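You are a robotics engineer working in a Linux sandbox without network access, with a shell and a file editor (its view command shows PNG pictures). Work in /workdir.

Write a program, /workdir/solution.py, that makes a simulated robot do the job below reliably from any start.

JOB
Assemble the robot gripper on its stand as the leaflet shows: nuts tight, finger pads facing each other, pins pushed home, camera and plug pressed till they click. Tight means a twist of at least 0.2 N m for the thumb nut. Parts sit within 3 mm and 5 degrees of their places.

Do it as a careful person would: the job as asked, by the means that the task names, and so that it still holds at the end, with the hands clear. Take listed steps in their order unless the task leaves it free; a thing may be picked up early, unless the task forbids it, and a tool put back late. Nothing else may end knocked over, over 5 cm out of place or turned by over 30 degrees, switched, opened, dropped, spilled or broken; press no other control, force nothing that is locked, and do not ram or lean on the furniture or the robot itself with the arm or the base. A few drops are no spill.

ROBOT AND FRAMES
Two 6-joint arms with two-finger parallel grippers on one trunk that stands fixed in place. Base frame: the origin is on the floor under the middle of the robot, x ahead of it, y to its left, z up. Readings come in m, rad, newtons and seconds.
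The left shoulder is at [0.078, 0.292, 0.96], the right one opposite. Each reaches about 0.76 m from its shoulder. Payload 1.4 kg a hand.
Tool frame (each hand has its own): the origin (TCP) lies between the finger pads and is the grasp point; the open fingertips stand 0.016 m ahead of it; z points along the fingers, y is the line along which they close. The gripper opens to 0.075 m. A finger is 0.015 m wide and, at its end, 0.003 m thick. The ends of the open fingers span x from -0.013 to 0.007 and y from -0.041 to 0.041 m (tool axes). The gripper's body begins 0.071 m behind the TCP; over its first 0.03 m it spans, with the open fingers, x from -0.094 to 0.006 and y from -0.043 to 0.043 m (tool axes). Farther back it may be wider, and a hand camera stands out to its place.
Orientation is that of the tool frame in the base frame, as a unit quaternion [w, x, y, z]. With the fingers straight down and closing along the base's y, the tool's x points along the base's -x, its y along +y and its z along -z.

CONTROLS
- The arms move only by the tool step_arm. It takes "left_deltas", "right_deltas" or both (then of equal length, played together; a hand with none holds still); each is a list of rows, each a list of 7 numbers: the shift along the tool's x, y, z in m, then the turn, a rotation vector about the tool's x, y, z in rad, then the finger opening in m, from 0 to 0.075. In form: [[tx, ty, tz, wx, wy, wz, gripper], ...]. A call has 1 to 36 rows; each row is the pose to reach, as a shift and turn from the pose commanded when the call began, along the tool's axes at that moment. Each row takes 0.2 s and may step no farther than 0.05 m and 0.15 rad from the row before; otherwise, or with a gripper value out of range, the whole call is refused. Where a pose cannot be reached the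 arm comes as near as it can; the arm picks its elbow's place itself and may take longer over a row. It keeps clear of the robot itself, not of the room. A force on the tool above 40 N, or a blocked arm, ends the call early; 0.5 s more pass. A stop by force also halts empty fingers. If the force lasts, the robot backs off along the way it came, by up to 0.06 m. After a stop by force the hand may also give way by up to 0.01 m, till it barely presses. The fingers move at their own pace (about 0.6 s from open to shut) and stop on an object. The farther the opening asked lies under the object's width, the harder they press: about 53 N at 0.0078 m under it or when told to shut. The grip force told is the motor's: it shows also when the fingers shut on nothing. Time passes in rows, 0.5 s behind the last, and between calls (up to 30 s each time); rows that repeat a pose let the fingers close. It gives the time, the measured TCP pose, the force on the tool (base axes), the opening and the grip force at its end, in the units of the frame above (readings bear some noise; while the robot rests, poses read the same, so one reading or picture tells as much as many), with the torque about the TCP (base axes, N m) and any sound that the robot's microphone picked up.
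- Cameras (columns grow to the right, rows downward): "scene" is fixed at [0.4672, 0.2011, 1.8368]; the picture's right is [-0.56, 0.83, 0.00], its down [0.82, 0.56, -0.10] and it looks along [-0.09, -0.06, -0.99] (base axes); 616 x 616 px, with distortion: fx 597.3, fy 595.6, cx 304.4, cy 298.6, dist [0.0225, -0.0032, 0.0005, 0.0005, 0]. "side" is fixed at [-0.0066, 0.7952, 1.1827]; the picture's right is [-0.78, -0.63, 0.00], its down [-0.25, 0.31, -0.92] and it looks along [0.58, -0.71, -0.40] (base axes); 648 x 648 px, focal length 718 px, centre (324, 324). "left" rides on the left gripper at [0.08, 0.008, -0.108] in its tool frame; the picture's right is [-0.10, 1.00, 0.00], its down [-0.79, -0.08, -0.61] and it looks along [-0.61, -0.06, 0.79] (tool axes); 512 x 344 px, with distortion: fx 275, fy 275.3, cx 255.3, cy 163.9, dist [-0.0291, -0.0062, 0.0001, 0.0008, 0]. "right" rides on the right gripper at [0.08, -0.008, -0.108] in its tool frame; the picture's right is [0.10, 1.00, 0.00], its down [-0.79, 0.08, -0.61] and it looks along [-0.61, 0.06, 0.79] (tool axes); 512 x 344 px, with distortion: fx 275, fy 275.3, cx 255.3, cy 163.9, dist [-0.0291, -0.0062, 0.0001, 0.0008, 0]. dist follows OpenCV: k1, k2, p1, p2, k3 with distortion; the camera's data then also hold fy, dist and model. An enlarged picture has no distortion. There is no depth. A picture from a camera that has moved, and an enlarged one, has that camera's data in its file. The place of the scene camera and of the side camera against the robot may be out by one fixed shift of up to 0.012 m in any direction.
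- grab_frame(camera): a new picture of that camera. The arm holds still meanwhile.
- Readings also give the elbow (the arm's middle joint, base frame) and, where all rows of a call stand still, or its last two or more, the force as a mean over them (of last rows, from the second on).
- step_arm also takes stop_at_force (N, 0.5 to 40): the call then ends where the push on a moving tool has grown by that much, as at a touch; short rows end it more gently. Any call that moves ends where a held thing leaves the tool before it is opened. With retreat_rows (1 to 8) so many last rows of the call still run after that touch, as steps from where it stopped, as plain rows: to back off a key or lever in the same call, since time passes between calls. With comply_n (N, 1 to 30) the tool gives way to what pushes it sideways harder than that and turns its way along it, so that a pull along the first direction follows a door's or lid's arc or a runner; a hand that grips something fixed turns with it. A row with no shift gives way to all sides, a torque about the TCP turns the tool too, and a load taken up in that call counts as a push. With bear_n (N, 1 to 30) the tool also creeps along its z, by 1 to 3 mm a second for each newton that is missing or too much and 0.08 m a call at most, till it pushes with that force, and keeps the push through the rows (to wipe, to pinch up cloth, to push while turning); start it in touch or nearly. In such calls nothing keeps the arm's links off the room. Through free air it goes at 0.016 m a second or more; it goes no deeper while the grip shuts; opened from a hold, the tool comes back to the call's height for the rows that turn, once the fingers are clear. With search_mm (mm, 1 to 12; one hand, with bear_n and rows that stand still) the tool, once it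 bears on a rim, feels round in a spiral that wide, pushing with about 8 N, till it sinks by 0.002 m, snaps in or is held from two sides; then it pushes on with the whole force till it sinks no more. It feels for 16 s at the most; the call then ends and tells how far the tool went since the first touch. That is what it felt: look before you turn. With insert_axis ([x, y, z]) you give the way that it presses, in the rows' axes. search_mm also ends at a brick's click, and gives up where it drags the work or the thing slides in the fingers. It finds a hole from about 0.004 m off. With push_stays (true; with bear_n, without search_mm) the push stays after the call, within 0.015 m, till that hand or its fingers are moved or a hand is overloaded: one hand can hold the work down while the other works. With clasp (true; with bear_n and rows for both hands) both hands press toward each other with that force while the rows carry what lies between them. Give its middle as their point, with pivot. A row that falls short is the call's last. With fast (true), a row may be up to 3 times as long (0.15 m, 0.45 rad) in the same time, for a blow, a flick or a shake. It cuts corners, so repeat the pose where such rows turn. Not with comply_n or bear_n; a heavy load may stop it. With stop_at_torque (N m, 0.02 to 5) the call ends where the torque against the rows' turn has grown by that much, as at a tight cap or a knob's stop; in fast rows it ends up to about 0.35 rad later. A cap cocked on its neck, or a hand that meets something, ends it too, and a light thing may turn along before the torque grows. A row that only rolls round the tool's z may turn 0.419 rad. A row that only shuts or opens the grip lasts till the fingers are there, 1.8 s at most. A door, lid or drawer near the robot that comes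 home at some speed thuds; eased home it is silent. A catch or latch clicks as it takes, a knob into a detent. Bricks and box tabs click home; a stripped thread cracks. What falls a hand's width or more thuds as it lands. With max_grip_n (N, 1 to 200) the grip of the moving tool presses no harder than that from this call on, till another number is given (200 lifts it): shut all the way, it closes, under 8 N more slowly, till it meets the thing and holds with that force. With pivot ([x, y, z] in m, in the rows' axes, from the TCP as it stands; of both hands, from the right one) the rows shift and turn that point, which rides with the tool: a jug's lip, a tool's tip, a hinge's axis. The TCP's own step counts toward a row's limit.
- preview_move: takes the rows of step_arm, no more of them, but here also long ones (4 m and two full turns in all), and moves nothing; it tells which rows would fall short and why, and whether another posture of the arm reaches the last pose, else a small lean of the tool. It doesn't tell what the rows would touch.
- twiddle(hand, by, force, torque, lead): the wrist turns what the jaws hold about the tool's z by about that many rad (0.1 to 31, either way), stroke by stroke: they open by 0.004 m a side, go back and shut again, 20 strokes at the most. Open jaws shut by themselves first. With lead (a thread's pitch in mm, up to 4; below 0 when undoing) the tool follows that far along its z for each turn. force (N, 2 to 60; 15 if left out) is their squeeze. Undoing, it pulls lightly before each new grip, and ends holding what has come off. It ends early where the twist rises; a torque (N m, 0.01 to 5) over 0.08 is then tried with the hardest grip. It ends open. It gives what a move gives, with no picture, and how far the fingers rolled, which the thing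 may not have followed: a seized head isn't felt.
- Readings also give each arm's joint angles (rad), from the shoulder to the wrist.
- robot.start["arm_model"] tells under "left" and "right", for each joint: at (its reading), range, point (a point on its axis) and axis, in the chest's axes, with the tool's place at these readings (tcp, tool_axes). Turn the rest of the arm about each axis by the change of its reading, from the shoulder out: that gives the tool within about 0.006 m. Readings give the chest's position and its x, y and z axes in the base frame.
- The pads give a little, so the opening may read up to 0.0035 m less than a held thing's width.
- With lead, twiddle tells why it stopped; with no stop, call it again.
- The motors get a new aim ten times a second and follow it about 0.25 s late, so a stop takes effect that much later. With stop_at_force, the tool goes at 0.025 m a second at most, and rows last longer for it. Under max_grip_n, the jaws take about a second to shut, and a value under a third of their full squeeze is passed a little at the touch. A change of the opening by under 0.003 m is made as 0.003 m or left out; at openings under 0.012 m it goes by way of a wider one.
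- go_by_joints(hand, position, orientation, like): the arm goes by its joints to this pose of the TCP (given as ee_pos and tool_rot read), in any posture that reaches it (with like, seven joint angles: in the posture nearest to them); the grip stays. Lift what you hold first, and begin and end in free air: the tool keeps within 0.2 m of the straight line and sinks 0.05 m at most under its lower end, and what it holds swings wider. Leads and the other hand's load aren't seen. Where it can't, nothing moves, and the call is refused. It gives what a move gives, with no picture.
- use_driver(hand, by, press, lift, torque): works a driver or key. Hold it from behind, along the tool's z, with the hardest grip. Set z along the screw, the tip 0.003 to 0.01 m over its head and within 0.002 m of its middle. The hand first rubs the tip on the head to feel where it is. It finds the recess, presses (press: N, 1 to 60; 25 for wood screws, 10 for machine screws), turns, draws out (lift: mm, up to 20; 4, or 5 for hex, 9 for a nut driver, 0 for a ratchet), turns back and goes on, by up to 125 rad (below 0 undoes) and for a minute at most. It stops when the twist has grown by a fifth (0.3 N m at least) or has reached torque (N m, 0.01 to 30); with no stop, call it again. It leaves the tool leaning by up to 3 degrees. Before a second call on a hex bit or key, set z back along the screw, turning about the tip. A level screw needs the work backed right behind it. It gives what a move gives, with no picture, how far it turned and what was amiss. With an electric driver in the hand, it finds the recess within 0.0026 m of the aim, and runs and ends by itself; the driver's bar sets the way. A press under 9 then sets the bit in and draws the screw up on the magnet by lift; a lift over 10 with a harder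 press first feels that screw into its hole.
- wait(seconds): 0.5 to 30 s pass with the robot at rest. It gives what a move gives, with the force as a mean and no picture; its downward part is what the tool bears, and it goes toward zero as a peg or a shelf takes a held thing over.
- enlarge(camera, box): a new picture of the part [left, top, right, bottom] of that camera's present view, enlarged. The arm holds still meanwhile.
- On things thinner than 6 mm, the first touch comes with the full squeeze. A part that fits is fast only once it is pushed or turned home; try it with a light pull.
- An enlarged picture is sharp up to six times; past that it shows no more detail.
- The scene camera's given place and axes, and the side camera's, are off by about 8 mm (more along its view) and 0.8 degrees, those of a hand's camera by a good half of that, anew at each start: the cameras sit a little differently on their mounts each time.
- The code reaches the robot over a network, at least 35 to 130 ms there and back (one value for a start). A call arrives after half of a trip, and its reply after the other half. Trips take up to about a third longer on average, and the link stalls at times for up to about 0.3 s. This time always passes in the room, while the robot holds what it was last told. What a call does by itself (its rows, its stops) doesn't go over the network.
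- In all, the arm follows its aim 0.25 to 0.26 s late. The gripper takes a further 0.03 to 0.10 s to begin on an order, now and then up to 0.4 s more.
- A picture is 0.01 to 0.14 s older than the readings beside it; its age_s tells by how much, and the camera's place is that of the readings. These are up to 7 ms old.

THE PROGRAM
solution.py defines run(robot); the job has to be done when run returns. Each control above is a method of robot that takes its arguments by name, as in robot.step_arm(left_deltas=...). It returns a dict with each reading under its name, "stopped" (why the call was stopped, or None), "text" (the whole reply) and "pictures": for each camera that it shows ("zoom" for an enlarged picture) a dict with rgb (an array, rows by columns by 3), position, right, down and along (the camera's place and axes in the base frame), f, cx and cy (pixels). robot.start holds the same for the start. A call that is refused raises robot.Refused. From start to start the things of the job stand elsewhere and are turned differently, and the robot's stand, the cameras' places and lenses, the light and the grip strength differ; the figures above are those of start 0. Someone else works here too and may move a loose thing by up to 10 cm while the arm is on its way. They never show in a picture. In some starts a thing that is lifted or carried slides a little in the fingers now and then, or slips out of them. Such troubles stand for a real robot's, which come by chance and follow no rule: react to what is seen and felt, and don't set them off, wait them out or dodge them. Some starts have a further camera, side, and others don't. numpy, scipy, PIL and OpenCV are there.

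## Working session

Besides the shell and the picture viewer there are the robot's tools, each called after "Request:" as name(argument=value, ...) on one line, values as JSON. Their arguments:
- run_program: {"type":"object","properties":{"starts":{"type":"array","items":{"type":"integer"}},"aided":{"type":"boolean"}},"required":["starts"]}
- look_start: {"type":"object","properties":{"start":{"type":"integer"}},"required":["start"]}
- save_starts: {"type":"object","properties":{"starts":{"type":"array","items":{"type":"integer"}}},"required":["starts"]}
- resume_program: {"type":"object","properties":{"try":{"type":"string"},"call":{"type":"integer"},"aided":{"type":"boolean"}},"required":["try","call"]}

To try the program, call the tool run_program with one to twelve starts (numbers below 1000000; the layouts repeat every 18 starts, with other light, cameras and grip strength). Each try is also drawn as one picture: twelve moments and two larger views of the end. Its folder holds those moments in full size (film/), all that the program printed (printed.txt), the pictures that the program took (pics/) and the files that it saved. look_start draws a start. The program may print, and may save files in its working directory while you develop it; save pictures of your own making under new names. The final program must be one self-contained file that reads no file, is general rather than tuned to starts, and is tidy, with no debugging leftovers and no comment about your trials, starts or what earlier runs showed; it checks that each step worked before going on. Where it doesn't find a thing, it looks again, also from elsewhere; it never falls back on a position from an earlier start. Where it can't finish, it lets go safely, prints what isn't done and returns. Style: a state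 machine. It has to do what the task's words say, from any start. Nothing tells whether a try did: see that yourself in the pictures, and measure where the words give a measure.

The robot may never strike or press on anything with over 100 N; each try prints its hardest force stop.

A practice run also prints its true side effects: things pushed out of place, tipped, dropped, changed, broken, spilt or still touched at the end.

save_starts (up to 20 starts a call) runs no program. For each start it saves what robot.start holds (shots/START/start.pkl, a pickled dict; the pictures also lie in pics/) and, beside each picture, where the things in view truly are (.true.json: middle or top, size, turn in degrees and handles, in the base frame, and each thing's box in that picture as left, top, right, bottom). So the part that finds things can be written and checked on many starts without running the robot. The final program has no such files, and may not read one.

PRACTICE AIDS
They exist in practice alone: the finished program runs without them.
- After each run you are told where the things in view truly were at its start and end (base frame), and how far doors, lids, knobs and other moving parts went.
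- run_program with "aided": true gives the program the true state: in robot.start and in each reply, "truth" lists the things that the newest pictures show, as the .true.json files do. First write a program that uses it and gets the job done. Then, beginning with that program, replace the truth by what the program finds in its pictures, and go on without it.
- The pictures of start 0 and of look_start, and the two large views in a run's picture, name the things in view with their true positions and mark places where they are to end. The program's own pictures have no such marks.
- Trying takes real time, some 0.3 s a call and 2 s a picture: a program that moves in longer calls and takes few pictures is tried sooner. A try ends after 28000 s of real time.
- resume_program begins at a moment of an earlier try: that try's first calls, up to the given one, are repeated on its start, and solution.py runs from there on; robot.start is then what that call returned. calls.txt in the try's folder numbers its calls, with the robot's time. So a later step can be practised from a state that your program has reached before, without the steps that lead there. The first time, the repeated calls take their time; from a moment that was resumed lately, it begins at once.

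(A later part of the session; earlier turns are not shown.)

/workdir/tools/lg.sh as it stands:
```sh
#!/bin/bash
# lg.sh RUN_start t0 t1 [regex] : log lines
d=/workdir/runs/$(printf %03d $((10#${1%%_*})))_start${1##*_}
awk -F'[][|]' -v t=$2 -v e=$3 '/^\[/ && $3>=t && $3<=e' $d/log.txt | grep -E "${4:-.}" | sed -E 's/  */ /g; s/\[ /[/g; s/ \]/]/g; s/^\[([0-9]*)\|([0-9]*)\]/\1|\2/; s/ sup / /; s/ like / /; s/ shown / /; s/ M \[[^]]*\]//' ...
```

```bash
cd /workdir; cat src/m_job.py
```

```text
# ---------------------------------------------------------------- moving and looking

class Worker:
    """The robot's skills."""

    def __init__(self, robot):
        self.robot, self.world, self.hand = robot, World(robot), None

    def park(self, hand):
        corners = route(self.world, hand, folded(hand.q[0]))[0] if self.world.room else [hand.q, folded(hand.q[0])]
        hand.follow(hand.spaced(corners + [folded(-1.05)]))
        self.hand = None

    def travel(self, hand, q, opening=None):
        """Go to some joint readings by a clear way. Only one hand is over the bench at a time."""
        if self.hand is not hand:
            if self.hand:
                self.park(self.hand)
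            self.hand = hand
            hand.follow(hand.spaced([hand.q, folded(q[0])]))
        corners, cost = route(self.world, hand, q, opening or 0)
        log('route', len(corners), f'{cost:.1f}')
        hand.follow(hand.spaced(corners), opening)

    def settle(self, hand, goal, near, slack=2.5 * MM):
        """Move on till the readings tell that the tool is at a pose; the joints' friction makes it fall short."""
        sag, misses = hand.sag, []
        while len(misses) < 4 and apart(hand.tool.T, goal) > near:
            hand.go(goal)
            misses.append(goal[:3, 3] - hand.tool.T[:3, 3])
            stuck = len(misses) == 4 and np.linalg.norm(np.mean(misses[2:], 0)) > near + slack
            if stuck or np.linalg.norm(hand.force) > 15 and -unit(misses[-1]) @ hand.force > 8:
                hand.sag = sag
                hand.grip(hand.asked, push=0)
                raise HeldBack("something holds the hand back")

    def look(self, hand, *things):
        return [self.world.watch(self.world.eyes[hand], thing) for thing in things]

    def servo(self, hand, goal, things, near, slack=2.5 * MM, least=0.0):
        """Look and move in turns till the tool is at goal(), which follows what is learnt.

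        Tells whether the first of the things kept showing at least so well.
        """
        for _ in range(3):
            if self.look(hand, *things)[0] < least:
                return False
            log('servo', off(hand.tool.T, goal()))
            if apart(hand.tool.T, goal()) < near:
                break
            self.settle(hand, goal(), near, slack)
        return True

    def view(self, target, distance, azimuth=None, hand=None):
        """Bring the camera of the handier hand to where it has a point in view, and return that hand."""
        options = [(*view_posture(self.world, other, target, distance, azimuth), other)
                   for other in ([hand] if hand else self.world.hands)]
        q, cost, hand = min(options, key=lambda option: option[1] + (option[2] is not self.hand))
        if cost > 20:
            return None
        self.travel(hand, q, OPEN)
        self.world.take_bearings(self.world.eyes[hand])
        return hand

    def look_round(self, hand):
        """Learn all that a hand's camera shows from where it is."""
        world, eye = self.world, self.world.eyes[hand]
        self.look(hand, *world.things)
        world.room.see(world.picture(eye), eye.frame.T)
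        world.things = [thing for thing in world.things if thing.trust > -0.25 or thing.fitted]

    def search(self, eye, groups, **how):
        """Look for the things that are still missing, and keep a spare guess of each kind."""
        world = self.world
        for kinds in groups:
            missing = {kind: kind.count - sum(thing.kind is kind and thing.trust > -0.05 for thing in world.things)
                       for kind in kinds}
            if max(missing.values()) > 0:
                for merit, kind, T in world.candidates(eye, kinds, 4 + 3 * sum(map(abs, missing.values())), **how):
                    if missing[kind] > 0 or missing[kind] == 0 and kind.count > 1 and merit > 0.38:
                        missing[kind] -= 1
                        world.add(eye, kind, T)

    def neighbours(self, thing, count=2):
        """Well-known things next to one; seeing them too tells more exactly where a camera is."""
        others = [other for other in self.world.things if other is not thing and (other.trust > SURE or other.fitted)]
        return sorted(others, key=lambda other: np.linalg.norm(other.middle - thing.middle) - other.kind.radius)[:count]

    def widest(self, thing, width, T, back, spare=(5, 7, 11, 16, 22, 30, 40)):
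        """The opening that keeps the jaws clearest of a part and of all else as they go in or out at a pose."""
        openings, costs = np.minimum(width + np.array(spare) * MM, OPEN), []
        for opening in openings:
            X = np.vstack([apply(T @ pose(-EZ * s * back), GRIPPER.jaws(opening)) for s in (0, 0.3, 0.6)])
            hard, piles, top = self.world.clearance(X, 0.0, thing)
            own = thing.shape.distance(apply(inv(thing.T), X)).min()
            gaps = np.array([hard, piles + 5 * MM, 2 * top + 4 * MM, own, (opening - width) / 2])
            costs.append(np.exp(-gaps / (3 * MM)).sum())
        return openings[np.argmin(costs)]

    def farthest(self, hand, T, back, more, opening):
        """How far the empty hand can be drawn back from a pose: by `back`, and by up to `more` where there is room."""
        backs = back + np.linspace(0, more, 5)
        poses = np.array([T @ pose(-EZ * s) for s in backs])
        q, room = hand.reach(poses)
        clear = np.min(self.world.clearance(*hand.balls(q, opening, at=poses)), 0)
        return backs[max(np.cumprod((room > 0.05) & (clear > min(0.01, clear[0] - MM))).sum() - 1, 0)]

    def grasp(self, hand, thing, grasp, width, skew=pose()):
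        """From just behind a part: go in, shut the jaws, and tell whether they hold it as they should."""
        def goal(back=0.0):
            return thing.T @ skew @ grasp @ pose(-EZ * back)

        opening = hand.asked
        hand.go(goal(3 * MM), step=0.008)
        with contextlib.suppress(HeldBack):
            self.servo(hand, goal, [thing], 1.2 * MM, 4.5 * MM)
        hand.grip(0, push=0)
        if not -3.5 * MM < hand.opening - width < 2.5 * MM:
            hand.grip(opening, push=0)
            return False
        local = inv(nudge(grasp, -difference(inv(thing.T @ skew) @ hand.tool.T, grasp) * [1, 0, 1, 0, 1, 0]))
        thing.reset(hand.tool, local, in_jaws(local, 1.2))
        hand.held = thing
        return True

    def recheck(self, hand):
        """Look at the held part, which should sit in the jaws as believed. Returns how well it showed."""
        before = hand.held.local
        merit = self.world.examine(self.world.eyes[hand], hand.held)
        if apart(before, hand.held.local) > 4 * MM:
            raise Mishap(f"the {hand.held.kind.name} has shifted in the jaws")
        return merit

    def let_go(self, hand, back):
        """Open the jaws and draw them back."""
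        thing, hand.held = hand.held, None
        hand.grip(self.widest(thing, hand.opening + MM, hand.tool.T, back, (5, 7, 11, 16, 22)), push=0)
        thing.attach(None)
        hand.go(hand.tool.T @ pose(-EZ * back), step=0.008)


# ---------------------------------------------------------------- the job

TRIES = 20


class Job(Worker):
    """The state machine. Each state is a method that does one thing, checks it and returns the next state."""

    def __init__(self, robot):
        super().__init__(robot)
        self.steps, self.step, self.plan = leaflet(), None, None
        self.banned, self.sought, self.lost_at, self.taken_from = [], set(), None, None
        self.engaged, self.pushed, self.mishaps = False, 0, 0

    def loose(self, kind):
        """The parts of a kind that still have to be fitted, the surest first."""
        things = [thing for thing in self.world.things if thing.kind is kind and not thing.fitted]
        return sorted(things, key=lambda thing: -thing.trust)[:sum(s.kind is kind and not s.done for s in self.steps)]

    def lacking(self, kind):
        sure = [thing for thing in self.loose(kind) if thing.trust > SURE]
        return len(sure) < sum(step.kind is kind and not step.done for step in self.steps)

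    def fitted(self):
        return [step.thing for step in self.steps[::-1] if step.done]

    def lose(self, thing):
        self.lost_at = thing.middle * [1, 1, 0] + EZ * BENCH
        self.world.things.remove(thing)
        self.sought.discard(thing.kind)
        return self.choose

    # ---- finding the parts

    def find_stand(self):
        world = self.world
        for hand in world.hands:
            self.park(hand)
        for eye in (world.scene, *world.eyes.values()):
            if eye.hand:
                eye.hand.follow(eye.hand.spaced([eye.hand.q, folded(0.5)]))
            found = world.candidates(eye, [STAND], 9)
            if eye.hand:
                self.park(eye.hand)
            if found:
                T = found[0][2]
                T = STAND.resting(EZ, heading(T[:3, 0]) + math.pi * (T[0, 1] < 0), apply(T, STAND.middle))
                world.stand = self.steps[0].thing = Thing(world.belief, STAND, T)
                world.stand.fitted = True
                world.things.append(world.stand)
                world.watch(world.scene, world.stand)
                world.room = Room(T, world.picture(world.scene), world.scene.frame.T)
                return self.survey
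        return self.finish

    def survey(self):
        """See the bench from above and from three sides with each hand; this also tells how the arms err."""
        world, T = self.world, self.world.stand.T
        self.search(world.scene, LOOKALIKES)
        for hand in world.hands:
            for along, back, turn in ((0.05, -0.06, -5), (-0.05, -0.04, -65), (0.22, -0.06, 45)):
                target = apply(T, [-hand.side * along, back, 0.02])
                if self.view(target, 0.38, heading(T[:3, 1]) + hand.side * turn * DEG, hand):
                    world.watch_jaws(hand)
                    self.look_round(hand)
                    self.search(world.eyes[hand], LOOKALIKES)
        return self.choose

    def viewpoints(self):
        """Take up one view after another of where a part may be; yields the eye and how to search with it."""
        world, room, near = self.world, self.world.room, self.lost_at
        if near is not None:
            yield world.scene, dict(near=near)
            for azimuth in (None, 0.8, -0.8):
                if hand := self.view(near, 0.3, azimuth):
                    yield world.eyes[hand], dict(near=near)
        spots = [apply(room.T, [u, -0.03, 0]) for u in np.arange(room.low[0] + 0.1, room.high[0], 0.2)]
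        spots.sort(key=lambda spot: np.linalg.norm(spot - (world.stand.middle if near is None else near)))
        for turn in (0, 0.9, -0.9):
            if self.hand:
                self.park(self.hand)
            yield world.scene, {}
            for spot in spots:
                if hand := self.view(spot, 0.3, heading(room.T[:3, 1]) + turn):
                    yield world.eyes[hand], {}

    def find(self):
        """Search for the first kind of part that is lacking, and take a close look at each doubtful find."""
        world = self.world
        kind = next(step.kind for step in self.steps if self.lacking(step.kind) and step.kind not in self.sought)
        group = [kinds for kinds in LOOKALIKES if kind in kinds]
        views, inspected = self.viewpoints(), []
        while self.lacking(kind):
            doubtful = [thing for thing in self.loose(kind) if inspected.count(thing) < 2 and -0.12 < thing.trust <= SURE]
            if doubtful:
                thing = doubtful[0]
                azimuth = 0.6 - 1.2 * inspected.count(thing)
                inspected.append(thing)
                if hand := self.view(thing.middle, 0.16 + thing.kind.radius, azimuth):
                    self.look(hand, *self.neighbours(thing))
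                    world.examine(world.eyes[hand], thing)
            elif (view := next(views, None)) is not None:
                eye, how = view
                if eye.hand:
                    self.look_round(eye.hand)
                stack = next((step for step in self.steps[:4] if not step.done), self.steps[4]).seat[2, 3]
                for rise in (0, 0.011, stack) if eye.hand else (0,):
                    self.search(eye, group, thorough=True, rise=rise, **how)
            else:
                self.sought.add(kind)
                break
        self.lost_at = None
        return self.choose

    def look_in_seat(self):
        """A part that is missing may have slipped into its seat."""
        todo = [step for step in self.steps if not step.done]
        thing = Thing(self.world.belief, todo[0].kind, todo[0].goal())
        self.world.things.append(thing)
        for step in [step for step in todo if step.kind is thing.kind]:
            for step.out in (0.0, step.depth / 2):
                if self.gauge(step, thing) is not None and (plan := Plan(self.world, thing, step)).total < np.inf:
                    self.plan = plan
                    return self.check
            step.out = step.depth
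        self.world.things.remove(thing)
        return self.choose

    def check_fingers(self):
        """Till they are pinned the fingers stand loose in their seats, so look again at one that has not shown lately."""
        for step in self.steps:
            if step.done and step.kind is FINGER and step.thing.trust < 0:
                if self.gauge(step, step.thing) is None:
                    step.thing.fitted, step.out = False, step.depth
                    return self.lose(step.thing)
                step.thing.trust = FITTED
        return self.choose

    def check_bench(self):
        """Follow the parts that have been moved, as far as the scene camera shows them."""
        world = self.world
        for thing in [thing for thing in world.things if not thing.fitted and thing.trust > SURE]:
            trust, merit = thing.trust, world.watch(world.scene, thing)
            thing.trust = trust
            if merit < 0.25:
                found = world.candidates(world.scene, [thing.kind], 4, thing.middle, but=thing)
                if found and found[0][0] > 0.45:
                    world.lay(thing, found[0][2])
                    world.watch(world.scene, thing)
        for thing in world.things:
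            if thing.trust > SURE and np.linalg.norm(thing.middle - thing.explained) > 0.005:
                thing.explained = thing.middle
                world.room.explain(thing.shape, thing.T)

    # ---- deciding

    def move_aside(self):
        """A plan to move a part that the growing assembly would hit or shut in, if there is one."""
        todo = [step for step in self.steps if not step.done]
        for k, step in enumerate(todo[1:], 1):
            ghosts = [Ghost(before.kind, before.goal()) for before in todo[:k]]
            for thing in self.loose(step.kind):
                X = apply(thing.T, thing.shape.cloud)
                gap = min(ghost.shape.distance(apply(inv(ghost.T), X)).min() for ghost in ghosts)
< truncated lines 308-426 >
...((thing.middle - apply(plan.end, thing.kind.middle)) * [1, 1, 0], plan.end)
        self.let_go(hand, plan.back)
        self.world.lay(thing, T)
        merit = self.world.examine(self.world.eyes[hand], thing)
        return self.lose(thing) if merit < SEEN else self.choose

    # ---- fitting a part

    def tool_for(self, out, aside=pose()):
        """The tool's pose that holds the part so far out of its seat."""
        return self.plan.step.goal(out) @ aside @ inv(self.plan.thing.local)

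    def push(self, force):
        return self.plan.hand.pushing(-force * self.plan.step.goal()[:3, 2], self.plan.thing.T[:3, 3])

    def offset(self):
        return difference(self.plan.step.goal(), self.plan.thing.T)

    def clicked(self):
        return 0 < self.plan.step.clicks <= sum(hand.clicks for hand in self.world.hands)

    def bring(self):
        """Bring the part over its seat."""
        plan, step, hand, thing = self.plan, self.plan.step, self.plan.hand, self.plan.thing
        twin = thing.align(thing.T @ inv(plan.end) @ step.goal())
        plan.grasp, plan.end, self.taken_from = inv(twin) @ plan.grasp, step.goal(), self.taken_from @ twin
        self.travel(hand, hand.readings_for(self.tool_for(step.depth + 0.015)))
        merit = self.recheck(hand)
        if merit < 0.25:
            return self.put_back
        self.look(hand, *self.fitted())
        return self.enter

    def peck(self, spot):
        """Try the part on its seat, so far off the middle, and harder if it may be going in. Returns where it touched."""
        step, hand = self.plan.step, self.plan.hand
        aside, clear = pose([*spot, 0]), step.depth + 3 * MM
        hand.go(self.tool_for(clear, pose(self.offset()[:3] * [1, 1, 0])), self.tool_for(clear, aside), step=0.004)
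        if np.linalg.norm(self.offset()[:2] - spot) > 0.8 * MM:
            hand.go(self.tool_for(clear, aside))
        hand.go(self.tool_for(step.depth - 2 * MM, aside), step=0.002, push=0)
        touch, self.pushed = self.offset()[:2], 3
        hand.go(self.tool_for(step.depth - 2 * MM, aside), push=self.push(self.pushed))
        log('at peck', spot / MM, touch / MM, off(step.goal(), self.plan.thing.T))
        sunk = step.depth - self.offset()[2]
        if (step.clicks or sunk > 2.2 * MM) and sunk < 6 * MM and np.linalg.norm(self.offset()[:2] - spot) < 5 * MM:
            self.bear(step.depth - 6 * MM, max(4, 0.4 * step.push), pose([*touch, 0]))
            log('at more', off(step.goal(), self.plan.thing.T))
        return touch

    def enter(self):
        """Start the part into its seat by pecks; each miss tells where the seat is not."""
        step, hand, thing = self.plan.step, self.plan.hand, self.plan.thing
        spots = np.moveaxis(np.mgrid[-24:25, -24:25], 0, -1) * 0.25 * MM
        for doubt in (1.3 * MM, 1.8 * MM, 2.5 * MM):
            hand.go(self.tool_for(step.depth + 4 * MM), step=0.008)
            self.recheck(hand)
            self.look(hand, *self.fitted())
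            self.servo(hand, lambda: self.tool_for(step.depth + 3 * MM), [thing, step.host.thing], 1.5 * MM)
            chance = (1 + (spots ** 2).sum(-1) / (2 * doubt) ** 2) ** -3
            for _ in range(int(6 * doubt / MM)):
                spot = spots.reshape(-1, 2)[ndimage.gaussian_filter(chance, 4, mode="constant").argmax()]
                touch = self.peck(spot)
                if np.linalg.norm(self.offset()[:2] - spot) > (4 + 0.4 * self.pushed) * MM:
                    return self.withdraw
                if (self.pushed > 3 or self.offset()[2] <= step.depth - step.lead) and self.ease():
                    return self.screw if step.kind is NUT else self.press
                chance *= 1 - 0.85 * np.exp(-(((spots - touch) ** 2).sum(-1) / (1.3 * MM) ** 2) ** 2)
            hand.go(self.tool_for(step.depth + 4 * MM, pose([*touch, 0])), step=0.004)
        return self.withdraw

    def withdraw(self):
        """Give up on this hold of the part; once it lies on the bench again it can be measured anew."""
        step, hand = self.plan.step, self.plan.hand
        hand.go(self.tool_for(step.depth + 0.015, pose(self.offset()[:3] * [1, 1, 0])), step=0.005)
        return self.put_back

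    def bear(self, out, force, aside=pose()):
        """Change the push on the part, in rows too short to pass for a blocked arm, and no more than the wrist bears."""
        hand, begin = self.plan.hand, self.pushed
        force = min(force, WRIST / hand.lever(hand.q, self.plan.step.goal()))
        forces = np.linspace(begin, force, int(abs(force - begin) / (1.2 if force > begin else 4)) + 3)[1:]
        postures = np.array([hand.readings_for(self.tool_for(out, aside))] * len(forces))
        self.pushed = 0 if hand.follow(postures, push=[self.push(each) for each in forces])["stopped"] else force

    def ease(self):
        """Take the push off again and tell whether the part is in its seat. If so, it shows where the seat is."""
        step, thing = self.plan.step, self.plan.thing
        self.bear(float(np.clip(self.offset()[2], 0, step.depth - step.lead - MM)), 0.7)
        log('at ease', off(step.goal(), thing.T))
        self.engaged = self.offset()[2] <= step.depth - step.lead
        if self.engaged:
            M = pose(self.offset()[:3] * [-1, -1, 0] @ step.seat[:3, :3].T) @ thing.seen_from(step.host.thing)[0]
            self.world.belief.learn(thing, step.host.thing, M, np.diag([1, 1, 0, 0, 0, 0]) / MM ** 2, np.zeros(6))
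        return self.engaged

    def press(self):
        """Push the part home, harder and with a little rocking if it sticks."""
        step, hand, thing = self.plan.step, self.plan.hand, self.plan.thing
        self.pushed = 1
        hand.go(self.tool_for(0), step=0.004, push=self.push(self.pushed))
        log('at', off(step.goal(), thing.T))
        for share in (1, 1.15, 1.3):
            if share > 1:
                rocking = [turned(rot(EZ * k * math.pi / 3) @ EX * 1.5 * DEG, EZ * step.depth / 2) for k in range(12)]
                self.bear(0, 5)
                hand.go(*[self.tool_for(0, aside) for aside in rocking], push=self.push(self.pushed))
            for force in np.linspace(self.pushed, share * step.push, 2 + step.push // 6)[1:]:
                self.bear(0, force)
                log('at', round(self.pushed), off(step.goal(), thing.T))
                weak = self.pushed < force
                if weak or self.clicked() or np.linalg.norm(hand.force) > 32:
                    break
            if not self.ease():
                return self.withdraw
            if self.clicked() or (weak if step.clicks else self.offset()[2] < 2 * MM):
                break
        return self.release

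    def stroke_end(self, way, opening):
        """How far the open jaws can turn round the nut in one direction, and stay clear of the body."""
        hand, turns = self.plan.hand, way * np.linspace(0, 0.85, 18)
        poses = np.array([self.tool_for(0, turned(EZ * turn)) for turn in turns])
        q, room = hand.reach(poses)
        clear = self.world.clearance(*hand.balls(q, opening, at=poses), self.plan.thing)[0]
        return turns[max(np.cumprod((room > min(0.2, room[0] - 0.03)) & (clear > min(4 * MM, clear[0] - MM))).sum() - 1, 5)]

    def arc(self, end):
        """Postures that take the hand round the nut's axis to an angle."""
        step, begin = self.plan.step, self.offset()[5]
        turns = np.linspace(begin, end, int(abs(end - begin) / 0.135) + 2)[1:]
        return np.array([self.plan.hand.readings_for(self.tool_for(step.out, turned(EZ * turn))) for turn in turns])

    def twist(self):
        """Twist the nut on a little at a time, and tell whether it stands up to well over the torque asked for."""
        hand, begin = self.plan.hand, self.offset()[5]
        for turn in np.arange(1, 6) * 3 * DEG:
            reply = hand.follow(self.arc(begin - turn)[[-1, -1]], push=0)
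            log('at twist', reply[hand.name + "_wrist_torque"], round((begin - self.offset()[5]) / DEG, 1))
            if reply[hand.name + "_wrist_torque"][2] > 1.3 * TIGHT:
                return True
        return False

    def stroke(self, end):
        """Shut the jaws on the nut and turn it to an angle. Tells whether it came tight on the way."""
        hand = self.plan.hand
        for limit in np.array([1, 1.5, 2]) * TIGHT:
            if self.offset()[5] < end + 5 * DEG:
                break
            if not hand.follow(np.vstack([[hand.q] * 2, self.arc(end)]), 0, push=0, stop_at_torque=limit)["stopped"]:
                break
            if self.twist():
                return True
        return False

    def screw(self):
        """Turn the nut down stroke by stroke till it is tight."""
        step, hand, opening = self.plan.step, self.plan.hand, self.plan.width + 9 * MM
        low, high = self.stroke_end(-1, opening), self.stroke_end(1, opening)
        log('at range', round(low / DEG), round(high / DEG))
        step.out = float(np.clip(step.out, 0, THREAD))
        hand.follow(self.arc(low), push=self.push(2))
        for _ in range(int((step.out / PITCH + 2.5) * 2 * math.pi / (high - low))):
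            back = self.arc(high)
            hand.follow(np.vstack([[hand.q] * 2, back, back[[-1, -1]]]), opening)
            with contextlib.suppress(HeldBack):
                self.settle(hand, self.tool_for(step.out, turned(EZ * high)), 5 * MM)
            log('at back', off(step.goal(step.out), self.plan.thing.T))
            begin = self.offset()[5]
            step.tight = self.stroke(low)
            step.out = max(step.out - PITCH * (begin - self.offset()[5]) / (2 * math.pi), 0)
            log('at stroke', round((begin - self.offset()[5]) / DEG), step.tight, off(step.goal(step.out), self.plan.thing.T))
            if step.tight:
                break
        hand.follow(np.array([hand.q] * 2), opening, push=0)
        hand.follow(self.arc(0))
        return self.release

    def release(self):
        step, hand, thing = self.plan.step, self.plan.hand, self.plan.thing
        step.out = float(np.clip(self.offset()[2], 0, step.depth)) if step.kind is not NUT else step.out
        self.let_go(hand, self.plan.back)
        self.engaged = False
        return self.check

    def gauge(self, step, thing):
        """How far a part stands out of its seat, seen from here or from elsewhere; None if it doesn't show there."""
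        thing.reset(step.host.thing, step.seat @ pose(EZ * step.out), spread([0.35, 0.35, 2.5], 0.6))
        hand, shows = self.hand, False
        for turn in (None, -0.6, 0.6):
            if turn is not None:
                hand = self.view(thing.middle, 0.17 + thing.kind.radius, heading(self.world.stand.T[:3, 1]) + turn)
            if hand:
                self.look(hand, *[other for other in self.fitted() if other is not thing])
                shows |= self.look(hand, thing)[0] > 0.35
                log('seat', off(step.goal(), thing.T), np.sqrt(thing.doubt(step.host.thing)[2, 2]) / MM)
                if shows and thing.doubt(step.host.thing)[2, 2] < (0.7 * MM) ** 2:
                    break
        out = difference(step.goal(), thing.T)[2]
        return out if shows and out > -3 * MM else None

    def check(self):
        step, thing = self.plan.step, self.plan.thing
        out = self.gauge(step, thing)
        if out is None:
            return self.lose(thing)
        step.home = out < step.slack and (self.clicked() if step.clicks else step.tight or not step.turns)
        step.out, step.tries = out, step.tries + (3 if out > step.slack else 4)
        if not step.home and step.tries < TRIES:
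            return self.regrip
        step.thing, thing.fitted, thing.trust, self.banned = thing, True, FITTED, []
        self.world.hands[0].clicks, self.world.hands[1].clicks = step.clicks, 0
        return self.choose

    def regrip(self):
        """Take hold again of a part that is not quite home, in the way that suits its seat best."""
        step, thing = self.plan.step, self.plan.thing
        if (plan := Plan(self.world, thing, step, self.banned)).total < np.inf:
            plan.grasp, plan.end, self.plan = inv(step.goal()) @ plan.end @ plan.grasp, step.goal(), plan
        plan, hand, tool = self.plan, self.plan.hand, thing.T @ self.plan.grasp
        log('PLAN regrip', hand.name, f'{plan.total:.1f}', tool[:3, 2])
        self.travel(hand, hand.readings_for(tool @ pose(-EZ * plan.back)), self.widest(thing, plan.width, tool, plan.back))
        self.world.take_bearings(self.world.eyes[hand])
        self.look(hand, *self.fitted())
        self.servo(hand, lambda: thing.T @ plan.grasp @ pose(-EZ * plan.back), [thing], 2.5 * MM)
        if not self.grasp(hand, thing, plan.grasp, plan.width):
            self.banned.append((hand, tool))
            hand.go(tool @ pose(-EZ * plan.back), step=0.008)
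            return self.check
        self.engaged = True
        return self.screw if thing.kind is NUT else self.press

    # ---- mishaps and the end

    def recover(self):
        """After a mishap: with the part still in hand, carry on with it; else get clear and look again."""
        hand = self.hand
        if hand is None:
            return self.choose if self.world.room else self.find_stand
        if hand.held and self.engaged:
            return self.release
        thing, hand.held = hand.held, None
        if thing:
            hand.grip(0, push=0)
        if thing and hand.opening > 3 * MM:
            hand.held = thing
            thing.loosen(in_jaws(thing.local, 2))
            hand.go(shifted(EZ * 0.015, hand.tool.T), step=0.008)
            return self.carry
        back = self.farthest(hand, hand.tool.T, 0.0, 0.05, hand.opening)
        at_seat = thing and np.linalg.norm(self.offset()[:3]) < self.plan.step.depth + 0.02
        if thing:
            thing.attach(None)
            self.lose(thing)
        elif self.plan:
            self.banned.append((hand, hand.tool.T))
        self.engaged = False
        hand.go(hand.tool.T @ pose(-EZ * back), step=0.01)
        return self.look_in_seat if at_seat else self.choose

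    def finish(self):
        hand = self.hand
        if hand and hand.held:
            return self.release if self.engaged else self.put_back
        if hand:
            self.park(hand)
        return None

    def work(self, state):
        """Go from state to state till the job is done or given up."""
        while state and self.mishaps < 40:
            try:
                state = STATE(self, state)
            except (Mishap, self.robot.Refused) as mishap:
                log('MISHAP', mishap)
                self.mishaps += 1
                state = self.recover if self.mishaps < 30 else self.finish
        for step in self.steps[1:]:
            if not step.done or not step.home:
                print(f"Not done: the {step.kind.name} is {'in its seat, but not surely home' if step.done else 'not fitted'}.")
```

```bash
cd /workdir; sed -n 300,430p src/m_job.py; W=160 tools/lg.sh 40_80 1398 1450
```

```text
    def move_aside(self):
        """A plan to move a part that the growing assembly would hit or shut in, if there is one."""
        todo = [step for step in self.steps if not step.done]
        for k, step in enumerate(todo[1:], 1):
            ghosts = [Ghost(before.kind, before.goal()) for before in todo[:k]]
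            for thing in self.loose(step.kind):
                X = apply(thing.T, thing.shape.cloud)
                gap = min(ghost.shape.distance(apply(inv(ghost.T), X)).min() for ghost in ghosts)
                if gap < 0.08 and thing.trust > SURE and np.linalg.norm(thing.middle - thing.settled) > 0.01:
                    later = Plan(self.world, thing, step, (), ghosts).total if gap > 0.01 else np.inf
                    if later > 8 and (plan := Plan(self.world, thing, step, self.banned, ghosts, True)).total < later - 1:
                        return plan
                    thing.settled = thing.middle
        return None

    def make_way(self, things):
        """A plan to move a part that lies next to one of those that can't be taken, if there is one."""
        plans = [Plan(self.world, other, step, self.banned, aside=True) for step in self.steps if not step.done
                 for other in self.loose(step.kind) if other.trust > SURE and other not in things
                 and min(np.linalg.norm(other.middle - thing.middle) for thing in things) < 0.07 + other.kind.radius]
        return min((plan for plan in plans if plan.total < np.inf), key=lambda plan: plan.total, default=None)

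    def choose(self):
        todo = [step for step in self.steps if not step.done]
        if not todo:
            return self.finish
        if todo[0].kind in (FINGER, PIN) and any(thing.kind is FINGER and thing.trust < 0 for thing in self.fitted()):
            return self.check_fingers
        self.check_bench()
        if any(self.lacking(step.kind) and step.kind not in self.sought for step in todo):
            return self.find
        things = [thing for thing in self.loose(todo[0].kind) if thing.trust > 0]
        todo[0].tries += 1
        if todo[0].tries > TRIES:
            return self.finish
        if not things:
            todo[0].tries += 5
            self.sought.discard(todo[0].kind)
            return self.look_in_seat
        self.plan = min((Plan(self.world, thing, step, self.banned) for thing in things
                         for step in todo if step.kind is thing.kind), key=lambda plan: plan.total)
        if self.plan.total == np.inf:
            self.plan = self.make_way(things)
        elif self.plan.final:
            self.plan = self.move_aside() or self.plan
        if self.plan is None:
            if hand := self.view(things[0].middle, 0.25, todo[0].tries % 3 - 1.0):
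                self.look_round(hand)
                self.world.examine(self.world.eyes[hand], things[0])
            return self.choose
        log('PLAN', self.plan.thing.kind.name, self.plan.hand.name, f'{self.plan.total:.1f}', self.plan.final, 'take', (self.plan.thing.T @ self.plan.skew @ self.plan.grasp)[:3, 2], 'leave', (self.plan.end @ self.plan.grasp)[:3, 2], self.plan.end[:3, 3])
        return self.take

    # ---- handling a part

    def take(self):
        world, plan, hand, thing = self.world, self.plan, self.plan.hand, self.plan.thing
        eye, expected = world.eyes[hand], thing.T

        def behind(back):
            return thing.T @ plan.skew @ plan.grasp @ pose(-EZ * back)

        opening = self.widest(thing, plan.width, behind(0), plan.back)
        self.travel(hand, hand.readings_for(behind(self.farthest(hand, behind(0), plan.back, 0.05, opening))), opening)
        world.take_bearings(eye)
        world.watch_jaws(hand)
        self.look(hand, *self.neighbours(thing))
        merit = world.examine(eye, thing)
        if merit < SEEN:
            return self.lose(thing)
        thing.align(expected)
        if apart(expected, thing.T) > 7 * MM:
            return self.choose
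        hand.go(behind(plan.back - 5 * MM))
        if not self.servo(hand, lambda: behind(plan.back - 5 * MM), [thing], 2.5 * MM, least=0.2):
            return self.back_off
        self.taken_from = thing.T @ plan.skew
        if not self.grasp(hand, thing, plan.grasp, plan.width, plan.skew):
            return self.back_off
        out = plan.places[0].out
        hand.go(shifted(out * [1, 1, 0.11], hand.tool.T), shifted(out, hand.tool.T), step=0.008)
        return self.carry

    def back_off(self):
        """Leave a part alone that could not be gripped, and avoid that grasp from now on."""
        plan, hand, thing = self.plan, self.plan.hand, self.plan.thing
        self.banned.append((hand, thing.T @ plan.skew @ plan.grasp))
        back = self.farthest(hand, hand.tool.T, 0.02, 0.05, hand.asked)
        hand.go(hand.tool.T @ pose(-EZ * back), step=0.01)
        thing.loosen(at_rest(thing.kind, thing.T, 2, 3))
        merit = self.world.examine(self.world.eyes[hand], thing)
        return self.lose(thing) if merit < SEEN else self.choose

    def carry(self):
        """See how the part sits in the jaws, and plan anew if that is not as planned."""
        plan, hand, thing = self.plan, self.plan.hand, self.plan.thing
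        self.world.examine(self.world.eyes[hand], thing)
        if apart(inv(thing.local), plan.grasp) > 5 * MM:
            plan = Plan(self.world, thing, plan.step, self.banned, plan.ghosts, plan.aside)
            if plan.total == np.inf:
                return self.put_back
            self.plan = plan
        return self.bring if plan.final else self.set_down

    def put_back(self):
        """Set the part down on a free place, or else where it was taken, and avoid this grasp from now on."""
        plan = self.plan
        self.banned.append((plan.hand, self.taken_from @ plan.grasp))
        self.plan = Plan(self.world, plan.thing, plan.step, self.banned, aside=True)
        if self.plan.total == np.inf:
            self.plan, plan.end = plan, self.taken_from
        return self.set_down

    def set_down(self):
        plan, hand, thing = self.plan, self.plan.hand, self.plan.thing

        def over(height):
            return shifted(EZ * height, plan.end) @ inv(thing.local)

        self.travel(hand, hand.readings_for(over(0.03)))
        self.recheck(hand)
        self.look(hand, *self.neighbours(thing))
        with contextlib.suppress(HeldBack):
            self.servo(hand, lambda: over(4 * MM), [thing], 1.5 * MM, 0.02)
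            hand.go(over(0), step=0.002, push=hand.pushing(-2 * EZ, thing.middle))
        log('down', off(plan.end, thing.T))
        T = shifted((thing.middle - apply(plan.end, thing.kind.middle)) * [1, 1, 0], plan.end)
        self.let_go(hand, plan.back)
        self.world.lay(thing, T)
        merit = self.world.examine(self.world.eyes[hand], thing)
        return self.lose(thing) if merit < SEEN else self.choose
901|1400 cand scene 
901|1400 PLAN lock pin left 3.1 True take [0.493 -0.039 -0.869] leave [0.498 -0.004 -0.867] [0.493 0.126 0.842]
901|1400 STATE take
902|1404 mv r 29 [190.9 343.9 -444.4 -85.1 10.1 -145.5 40.] F [1.5, 0.9, 1.1] o 40.0 0.1 
903|1406 mv l 16 [222.1 63. -24.7 8.2 9.8 108.1 57.] F [0.8, -0.5, -0.4] o 57.0 0.0 
903|1406 route 2 0.4
904|1407 mv l 12 [-302. -168.4 263.9 0.4 -23.9 -4.8 55.] F [-1.8, 2.1, 2.0] o 54.0 0.0 
906|1409 fit#405 left jaws 0.90 0.00 258 sur 0 z1.6 d [0. -0. -0. -0. 0. -0.] sd 0.1 0.1
907|1409 fit#406 left pin7 0.72 0.96 116 sur 1 z5.9 d [-0.3 0. 0.5 -0. -0. 0.] sd 0.9 0.4
908|1410 fit#407 left holder10 0.64 0.48 207 sur 1 z5.8 d [-0.5 -0. 0.1 -0. 0.2 -0.] sd 0.6 0.4
909|1410 examine lock pin 0.83 sur 1 0.87 [0. 0.4 0.7 0.1 -0.1 0.4]
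910|1411 fit#408 left pin6 0.82 1.00 124 sur 2 z4.5 d [0.1 -0.1 0.2 0.1 0. 0.] sd 0.3 0.4
911|1412 mv l 1 [-9.3 -28.7 6.8 3.2 -4.1 -3.1 55.] F [-3.7, 3.8, 1.1] o 54.0 0.0 
912|1412 fit#409 left pin6 0.79 0.98 123 sur 0 z4.0 d [0.1 -0.5 0.1 0. 0. 0.1] sd 0.7 0.4
912|1412 servo [15.8 14.3 -8.8 -2.8 4. 1.4]
913|1413 mv l 2 [-0.7 -0.4 -3.9 0.5 0.1 -0.2 55.] F [-1.1, 0.2, -0.9] o 54.0 0.0 
914|1413 mv l 2 [-2.6 4.6 1.8 -0.3 0.1 -0.5 55.] F [1.8, -1.6, -1.4] o 54.0 0.0 
915|1414 mv l 2 [-1.8 -3.6 -1.6 0.1 -0.6 0.2 55.] F [3.5, -3.1, -1.5] o 54.0 0.0 
916|1414 mv l 2 [2.4 3.8 1.5 -0.1 0.6 0.2 55.] F [-1.8, 1.7, 0.9] o 54.0 0.2 
917|1415 mv l 3 [-13.7 -17.3 6.6 3.4 -4. -1.5 55.] F [-1.93, 2.24, 0.89] o 54.0 0.0 
917|1415 MISHAP something holds the hand back
917|1415 STATE recover
918|1416 mv l 6 [-13.8 -18. -49. 3.8 -4. -1.5 55.] F [2.3, -1.5, -0.6] o 54.0 0.2 
918|1416 STATE choose
919|1417 fit#410 scene tray4 0.69 1.00 767 sur 0 z4.8 d [-0. 0. 0. -0. 0. 0.] sd 0.3 0.1
920|1418 fit#411 scene camera5 0.78 0.84 255 sur 0 z5.9 d [-0. -0.1 0. -0. 0. -0.] sd 0.3 0.2
921|1419 fit#412 scene pin6 0.87 1.00 140 sur 0 z5.9 d [-0. 0. -0. 0. 0. -0.] sd 0.3 0.4
921|1419 fit#413 scene pin7 0.84 0.99 145 sur 0 z5.9 d [-0. -0. 0. 0. 0. -0.] sd 0.3 0.4
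921|1419 fit#414 scene holder10 0.69 0.60 201 sur 0 z5.9 d [-0. -0. -0. 0.1 -0. -0.] sd 0.3 0.4
922|1421 fit#415 scene plug11 0.62 0.74 118 sur 0 z5.9 d [-0. -0. 0. -0. -0. 0.] sd 0.3 0.6
922|1422 PLAN lock pin left 3.1 True take [0.494 -0.04 -0.868] leave [0.498 -0.003 -0.867] [0.493 0.126 0.842]
922|1422 STATE take
922|1422 route 2 0.1
923|1422 mv l 3 [11. 15.6 -20.2 -6.1 6.5 1.7 55.] F [1.6, -3.1, -0.5] o 54.0 0.1 
925|1424 fit#416 left jaws 0.84 0.00 258 sur 0 z1.6 d [0. -0. -0. -0. 0. -0.] sd 0.1 0.1
926|1424 fit#417 left pin7 0.79 0.94 108 sur 6 z5.8 d [-0.7 0.9 0.1 0. 0. -0.] sd 0.9 0.4
927|1425 fit#418 left holder10 0.60 0.54 207 sur 1 z5.8 d [-0.3 -0. 0.3 0. -0.1 0.1] sd 0.6 0.4
928|1426 examine lock pin 0.69 sur 0 0.70 [0. 0.1 -0. 0.2 0.1 0.4]
928|1426 fit#419 left pin6 0.70 0.98 130 sur 0 z3.2 d [0. -0. -0.1 0. 0. 0.] sd 0.3 0.4
929|1427 mv l 3 [-1.5 6.6 62.5 -0.3 -0.1 0.1 55.] F [-6.3, 5.2, 1.1] o 54.0 0.0 
930|1427 fit#420 left pin6 0.79 0.97 127 sur 4 z3.5 d [0.5 -0.9 1. -0.1 -0. 0.1] sd 0.8 0.4
930|1427 servo [29.7 23.5 -8.6 -4.1 5.9 2.8]
931|1428 mv l 2 [10.6 1.4 -5.6 -0.1 0.9 1. 55.] F [4.3, -4.0, -2.2] o 54.0 0.0 
932|1428 mv l 2 [2.7 0.9 0.5 -0.1 0.3 -0.2 55.] F [-2.3, 2.7, -0.8] o 54.0 0.0 
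933|1429 mv l 2 [-1.4 4.2 1.5 -0.3 0.1 0.2 55.] F [1.6, -3.2, -0.3] o 54.0 0.0 
934|1429 mv l 2 [1.5 0.8 0.3 -0.4 -0.1 -0.2 55.] F [1.8, -1.7, -1.3] o 54.0 0.0 
935|1430 mv l 3 [-18.4 -18.8 5.8 3.9 -4.4 -2. 55.] F [-3.58, 4.01, 1.26] o 54.0 0.1 
935|1430 MISHAP something holds the hand back
935|1430 STATE recover
936|1431 mv l 6 [-18.1 -20.7 -48.9 4.3 -4.4 -2. 55.] F [1.2, -1.7, -0.2] o 54.0 0.1 
936|1431 STATE choose
937|1432 fit#421 scene tray4 0.69 1.00 767 sur 0 z4.8 d [-0. 0. 0. -0. 0. 0.] sd 0.3 0.1
938|1433 fit#422 scene camera5 0.78 0.84 255 sur 0 z5.9 d [-0. -0.1 0. -0. 0. -0.] sd 0.3 0.2
939|1434 fit#423 scene pin6 0.85 1.00 140 sur 0 z5.9 d [-0. 0. -0. 0. 0. -0.] sd 0.3 0.3
939|1434 fit#424 scene pin7 0.85 0.99 145 sur 0 z5.9 d [-0. -0. -0. 0. 0. -0.] sd 0.3 0.4
939|1434 fit#425 scene holder10 0.71 0.63 183 sur 0 z5.9 d [-0. 0. -0. 0. -0. 0.] sd 0.3 0.3
940|1435 fit#426 scene plug11 0.62 0.74 118 sur 0 z5.9 d [-0. -0. 0. -0. -0. 0.] sd 0.3 0.6
940|1435 PLAN lock pin left 3.1 True take [0.495 -0.04 -0.868] leave [0.498 -0.003 -0.867] [0.493 0.126 0.842]
940|1435 STATE take
940|1435 route 2 0.1
941|1436 mv l 3 [14.4 23.2 -19.4 -6.6 8. 2.5 55.] F [0.6, -2.1, -1.1] o 54.0 0.0 
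943|1438 fit#427 left jaws 0.84 0.00 258 sur 0 z1.6 d [0. -0. -0. -0. -0. -0.] sd 0.1 0.1
944|1438 fit#428 left pin7 0.82 0.95 113 sur 5 z5.9 d [-0.8 0.8 0.3 0. 0. -0.] sd 0.9 0.4
945|1438 fit#429 left holder10 0.62 0.55 207 sur 0 z5.8 d [-0. 0. -0. 0. -0.1 0.] sd 0.6 0.4
946|1439 examine lock pin 0.70 sur 0 0.71 [-0. -0. -0.2 0.2 0.1 0.2]
946|1439 fit#430 left pin6 0.71 0.97 130 sur 0 z3.1 d [0. -0. -0.1 0. 0. -0.1] sd 0.3 0.4
947|1440 mv l 3 [1. 6.6 62. -0.7 -0.3 1. 55.] F [-4.6, 4.4, 1.3] o 54.0 0.2 
948|1440 fit#431 left pin6 0.73 1.00 127 sur 5 z3.4 d [0.8 -1.2 1. -0.2 -0.1 0.] sd 0.8 0.3
948|1440 servo [32.1 22.1 -8.1 -4.3 5.8 2.3]
949|1441 mv l 2 [13. 2.4 -4.8 -0.8 0.7 0.4 55.] F [1.8, -2.3, -1.0] o 54.0 0.0 
950|1441 mv l 2 [-0.8 3. 1.4 0.1 0.5 -0.3 55.] F [3.8, -5.1, -1.6] o 54.0 0.0 
951|1442 mv l 2 [0.1 -2.6 -1.2 -0. -0.4 0.3 55.] F [-0.4, 0.7, 0.4] o 54.0 0.1 
952|1442 mv l 2 [2.1 3.9 1.6 -0.1 0.6 0.2 55.] F [1.3, -3.4, -1.4] o 54.0 0.0 
953|1442 mv l 3 [-16.5 -16.9 7.2 3.6 -4.4 -1.9 55.] F [-0.12, 0.09, 0.81] o 54.0 0.1 
953|1442 MISHAP something holds the hand back
953|1442 STATE recover
954|1443 mv l 6 [-15. -19.2 -49.2 3.8 -4.4 -2. 55.] F [2.4, -1.9, -0.9] o 54.0 0.0 
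954|1443 STATE choose
955|1444 fit#432 scene tray4 0.69 1.00 765 sur 0 z4.8 d [-0. 0. 0. -0. 0. 0.] sd 0.3 0.1
956|1445 fit#433 scene camera5 0.79 0.84 255 sur 0 z5.9 d [-0. -0.1 0. -0. 0. -0.] sd 0.3 0.2
957|1446 fit#434 scene pin6 0.87 1.00 140 sur 0 z5.9 d [-0. 0. -0. 0. 0. -0.] sd 0.3 0.3
957|1446 fit#435 scene pin7 0.85 0.99 145 sur 0 z5.9 d [-0. -0. -0. 0. 0. -0.] sd 0.3 0.3
957|1447 fit#436 scene holder10 0.71 0.61 194 sur 0 z5.9 d [-0. -0. -0. 0. -0. 0.] sd 0.3 0.3
958|1448 fit#437 scene plug11 0.62 0.75 118 sur 0 z5.9 d [-0. -0. 0. -0. -0. 0.] sd 0.3 0.6
958|1448 PLAN lock pin left 3.1 True take [0.495 -0.038 -0.868] leave [0.498 -0.003 -0.867] [0.493 0.126 0.842]
958|1448 STATE take
958|1448 route 2 0.1
959|1449 mv l 3 [11.4 21.6 -19.3 -6.3 7.7 2.6 55.] F [0.9, -1.2, -2.4] o 54.0 0.0 
961|1450 fit#438 left jaws 0.85 0.00 258 sur 0 z1.6 d [0. -0. -0. -0. 0. -0.] sd 0.1 0.1
```

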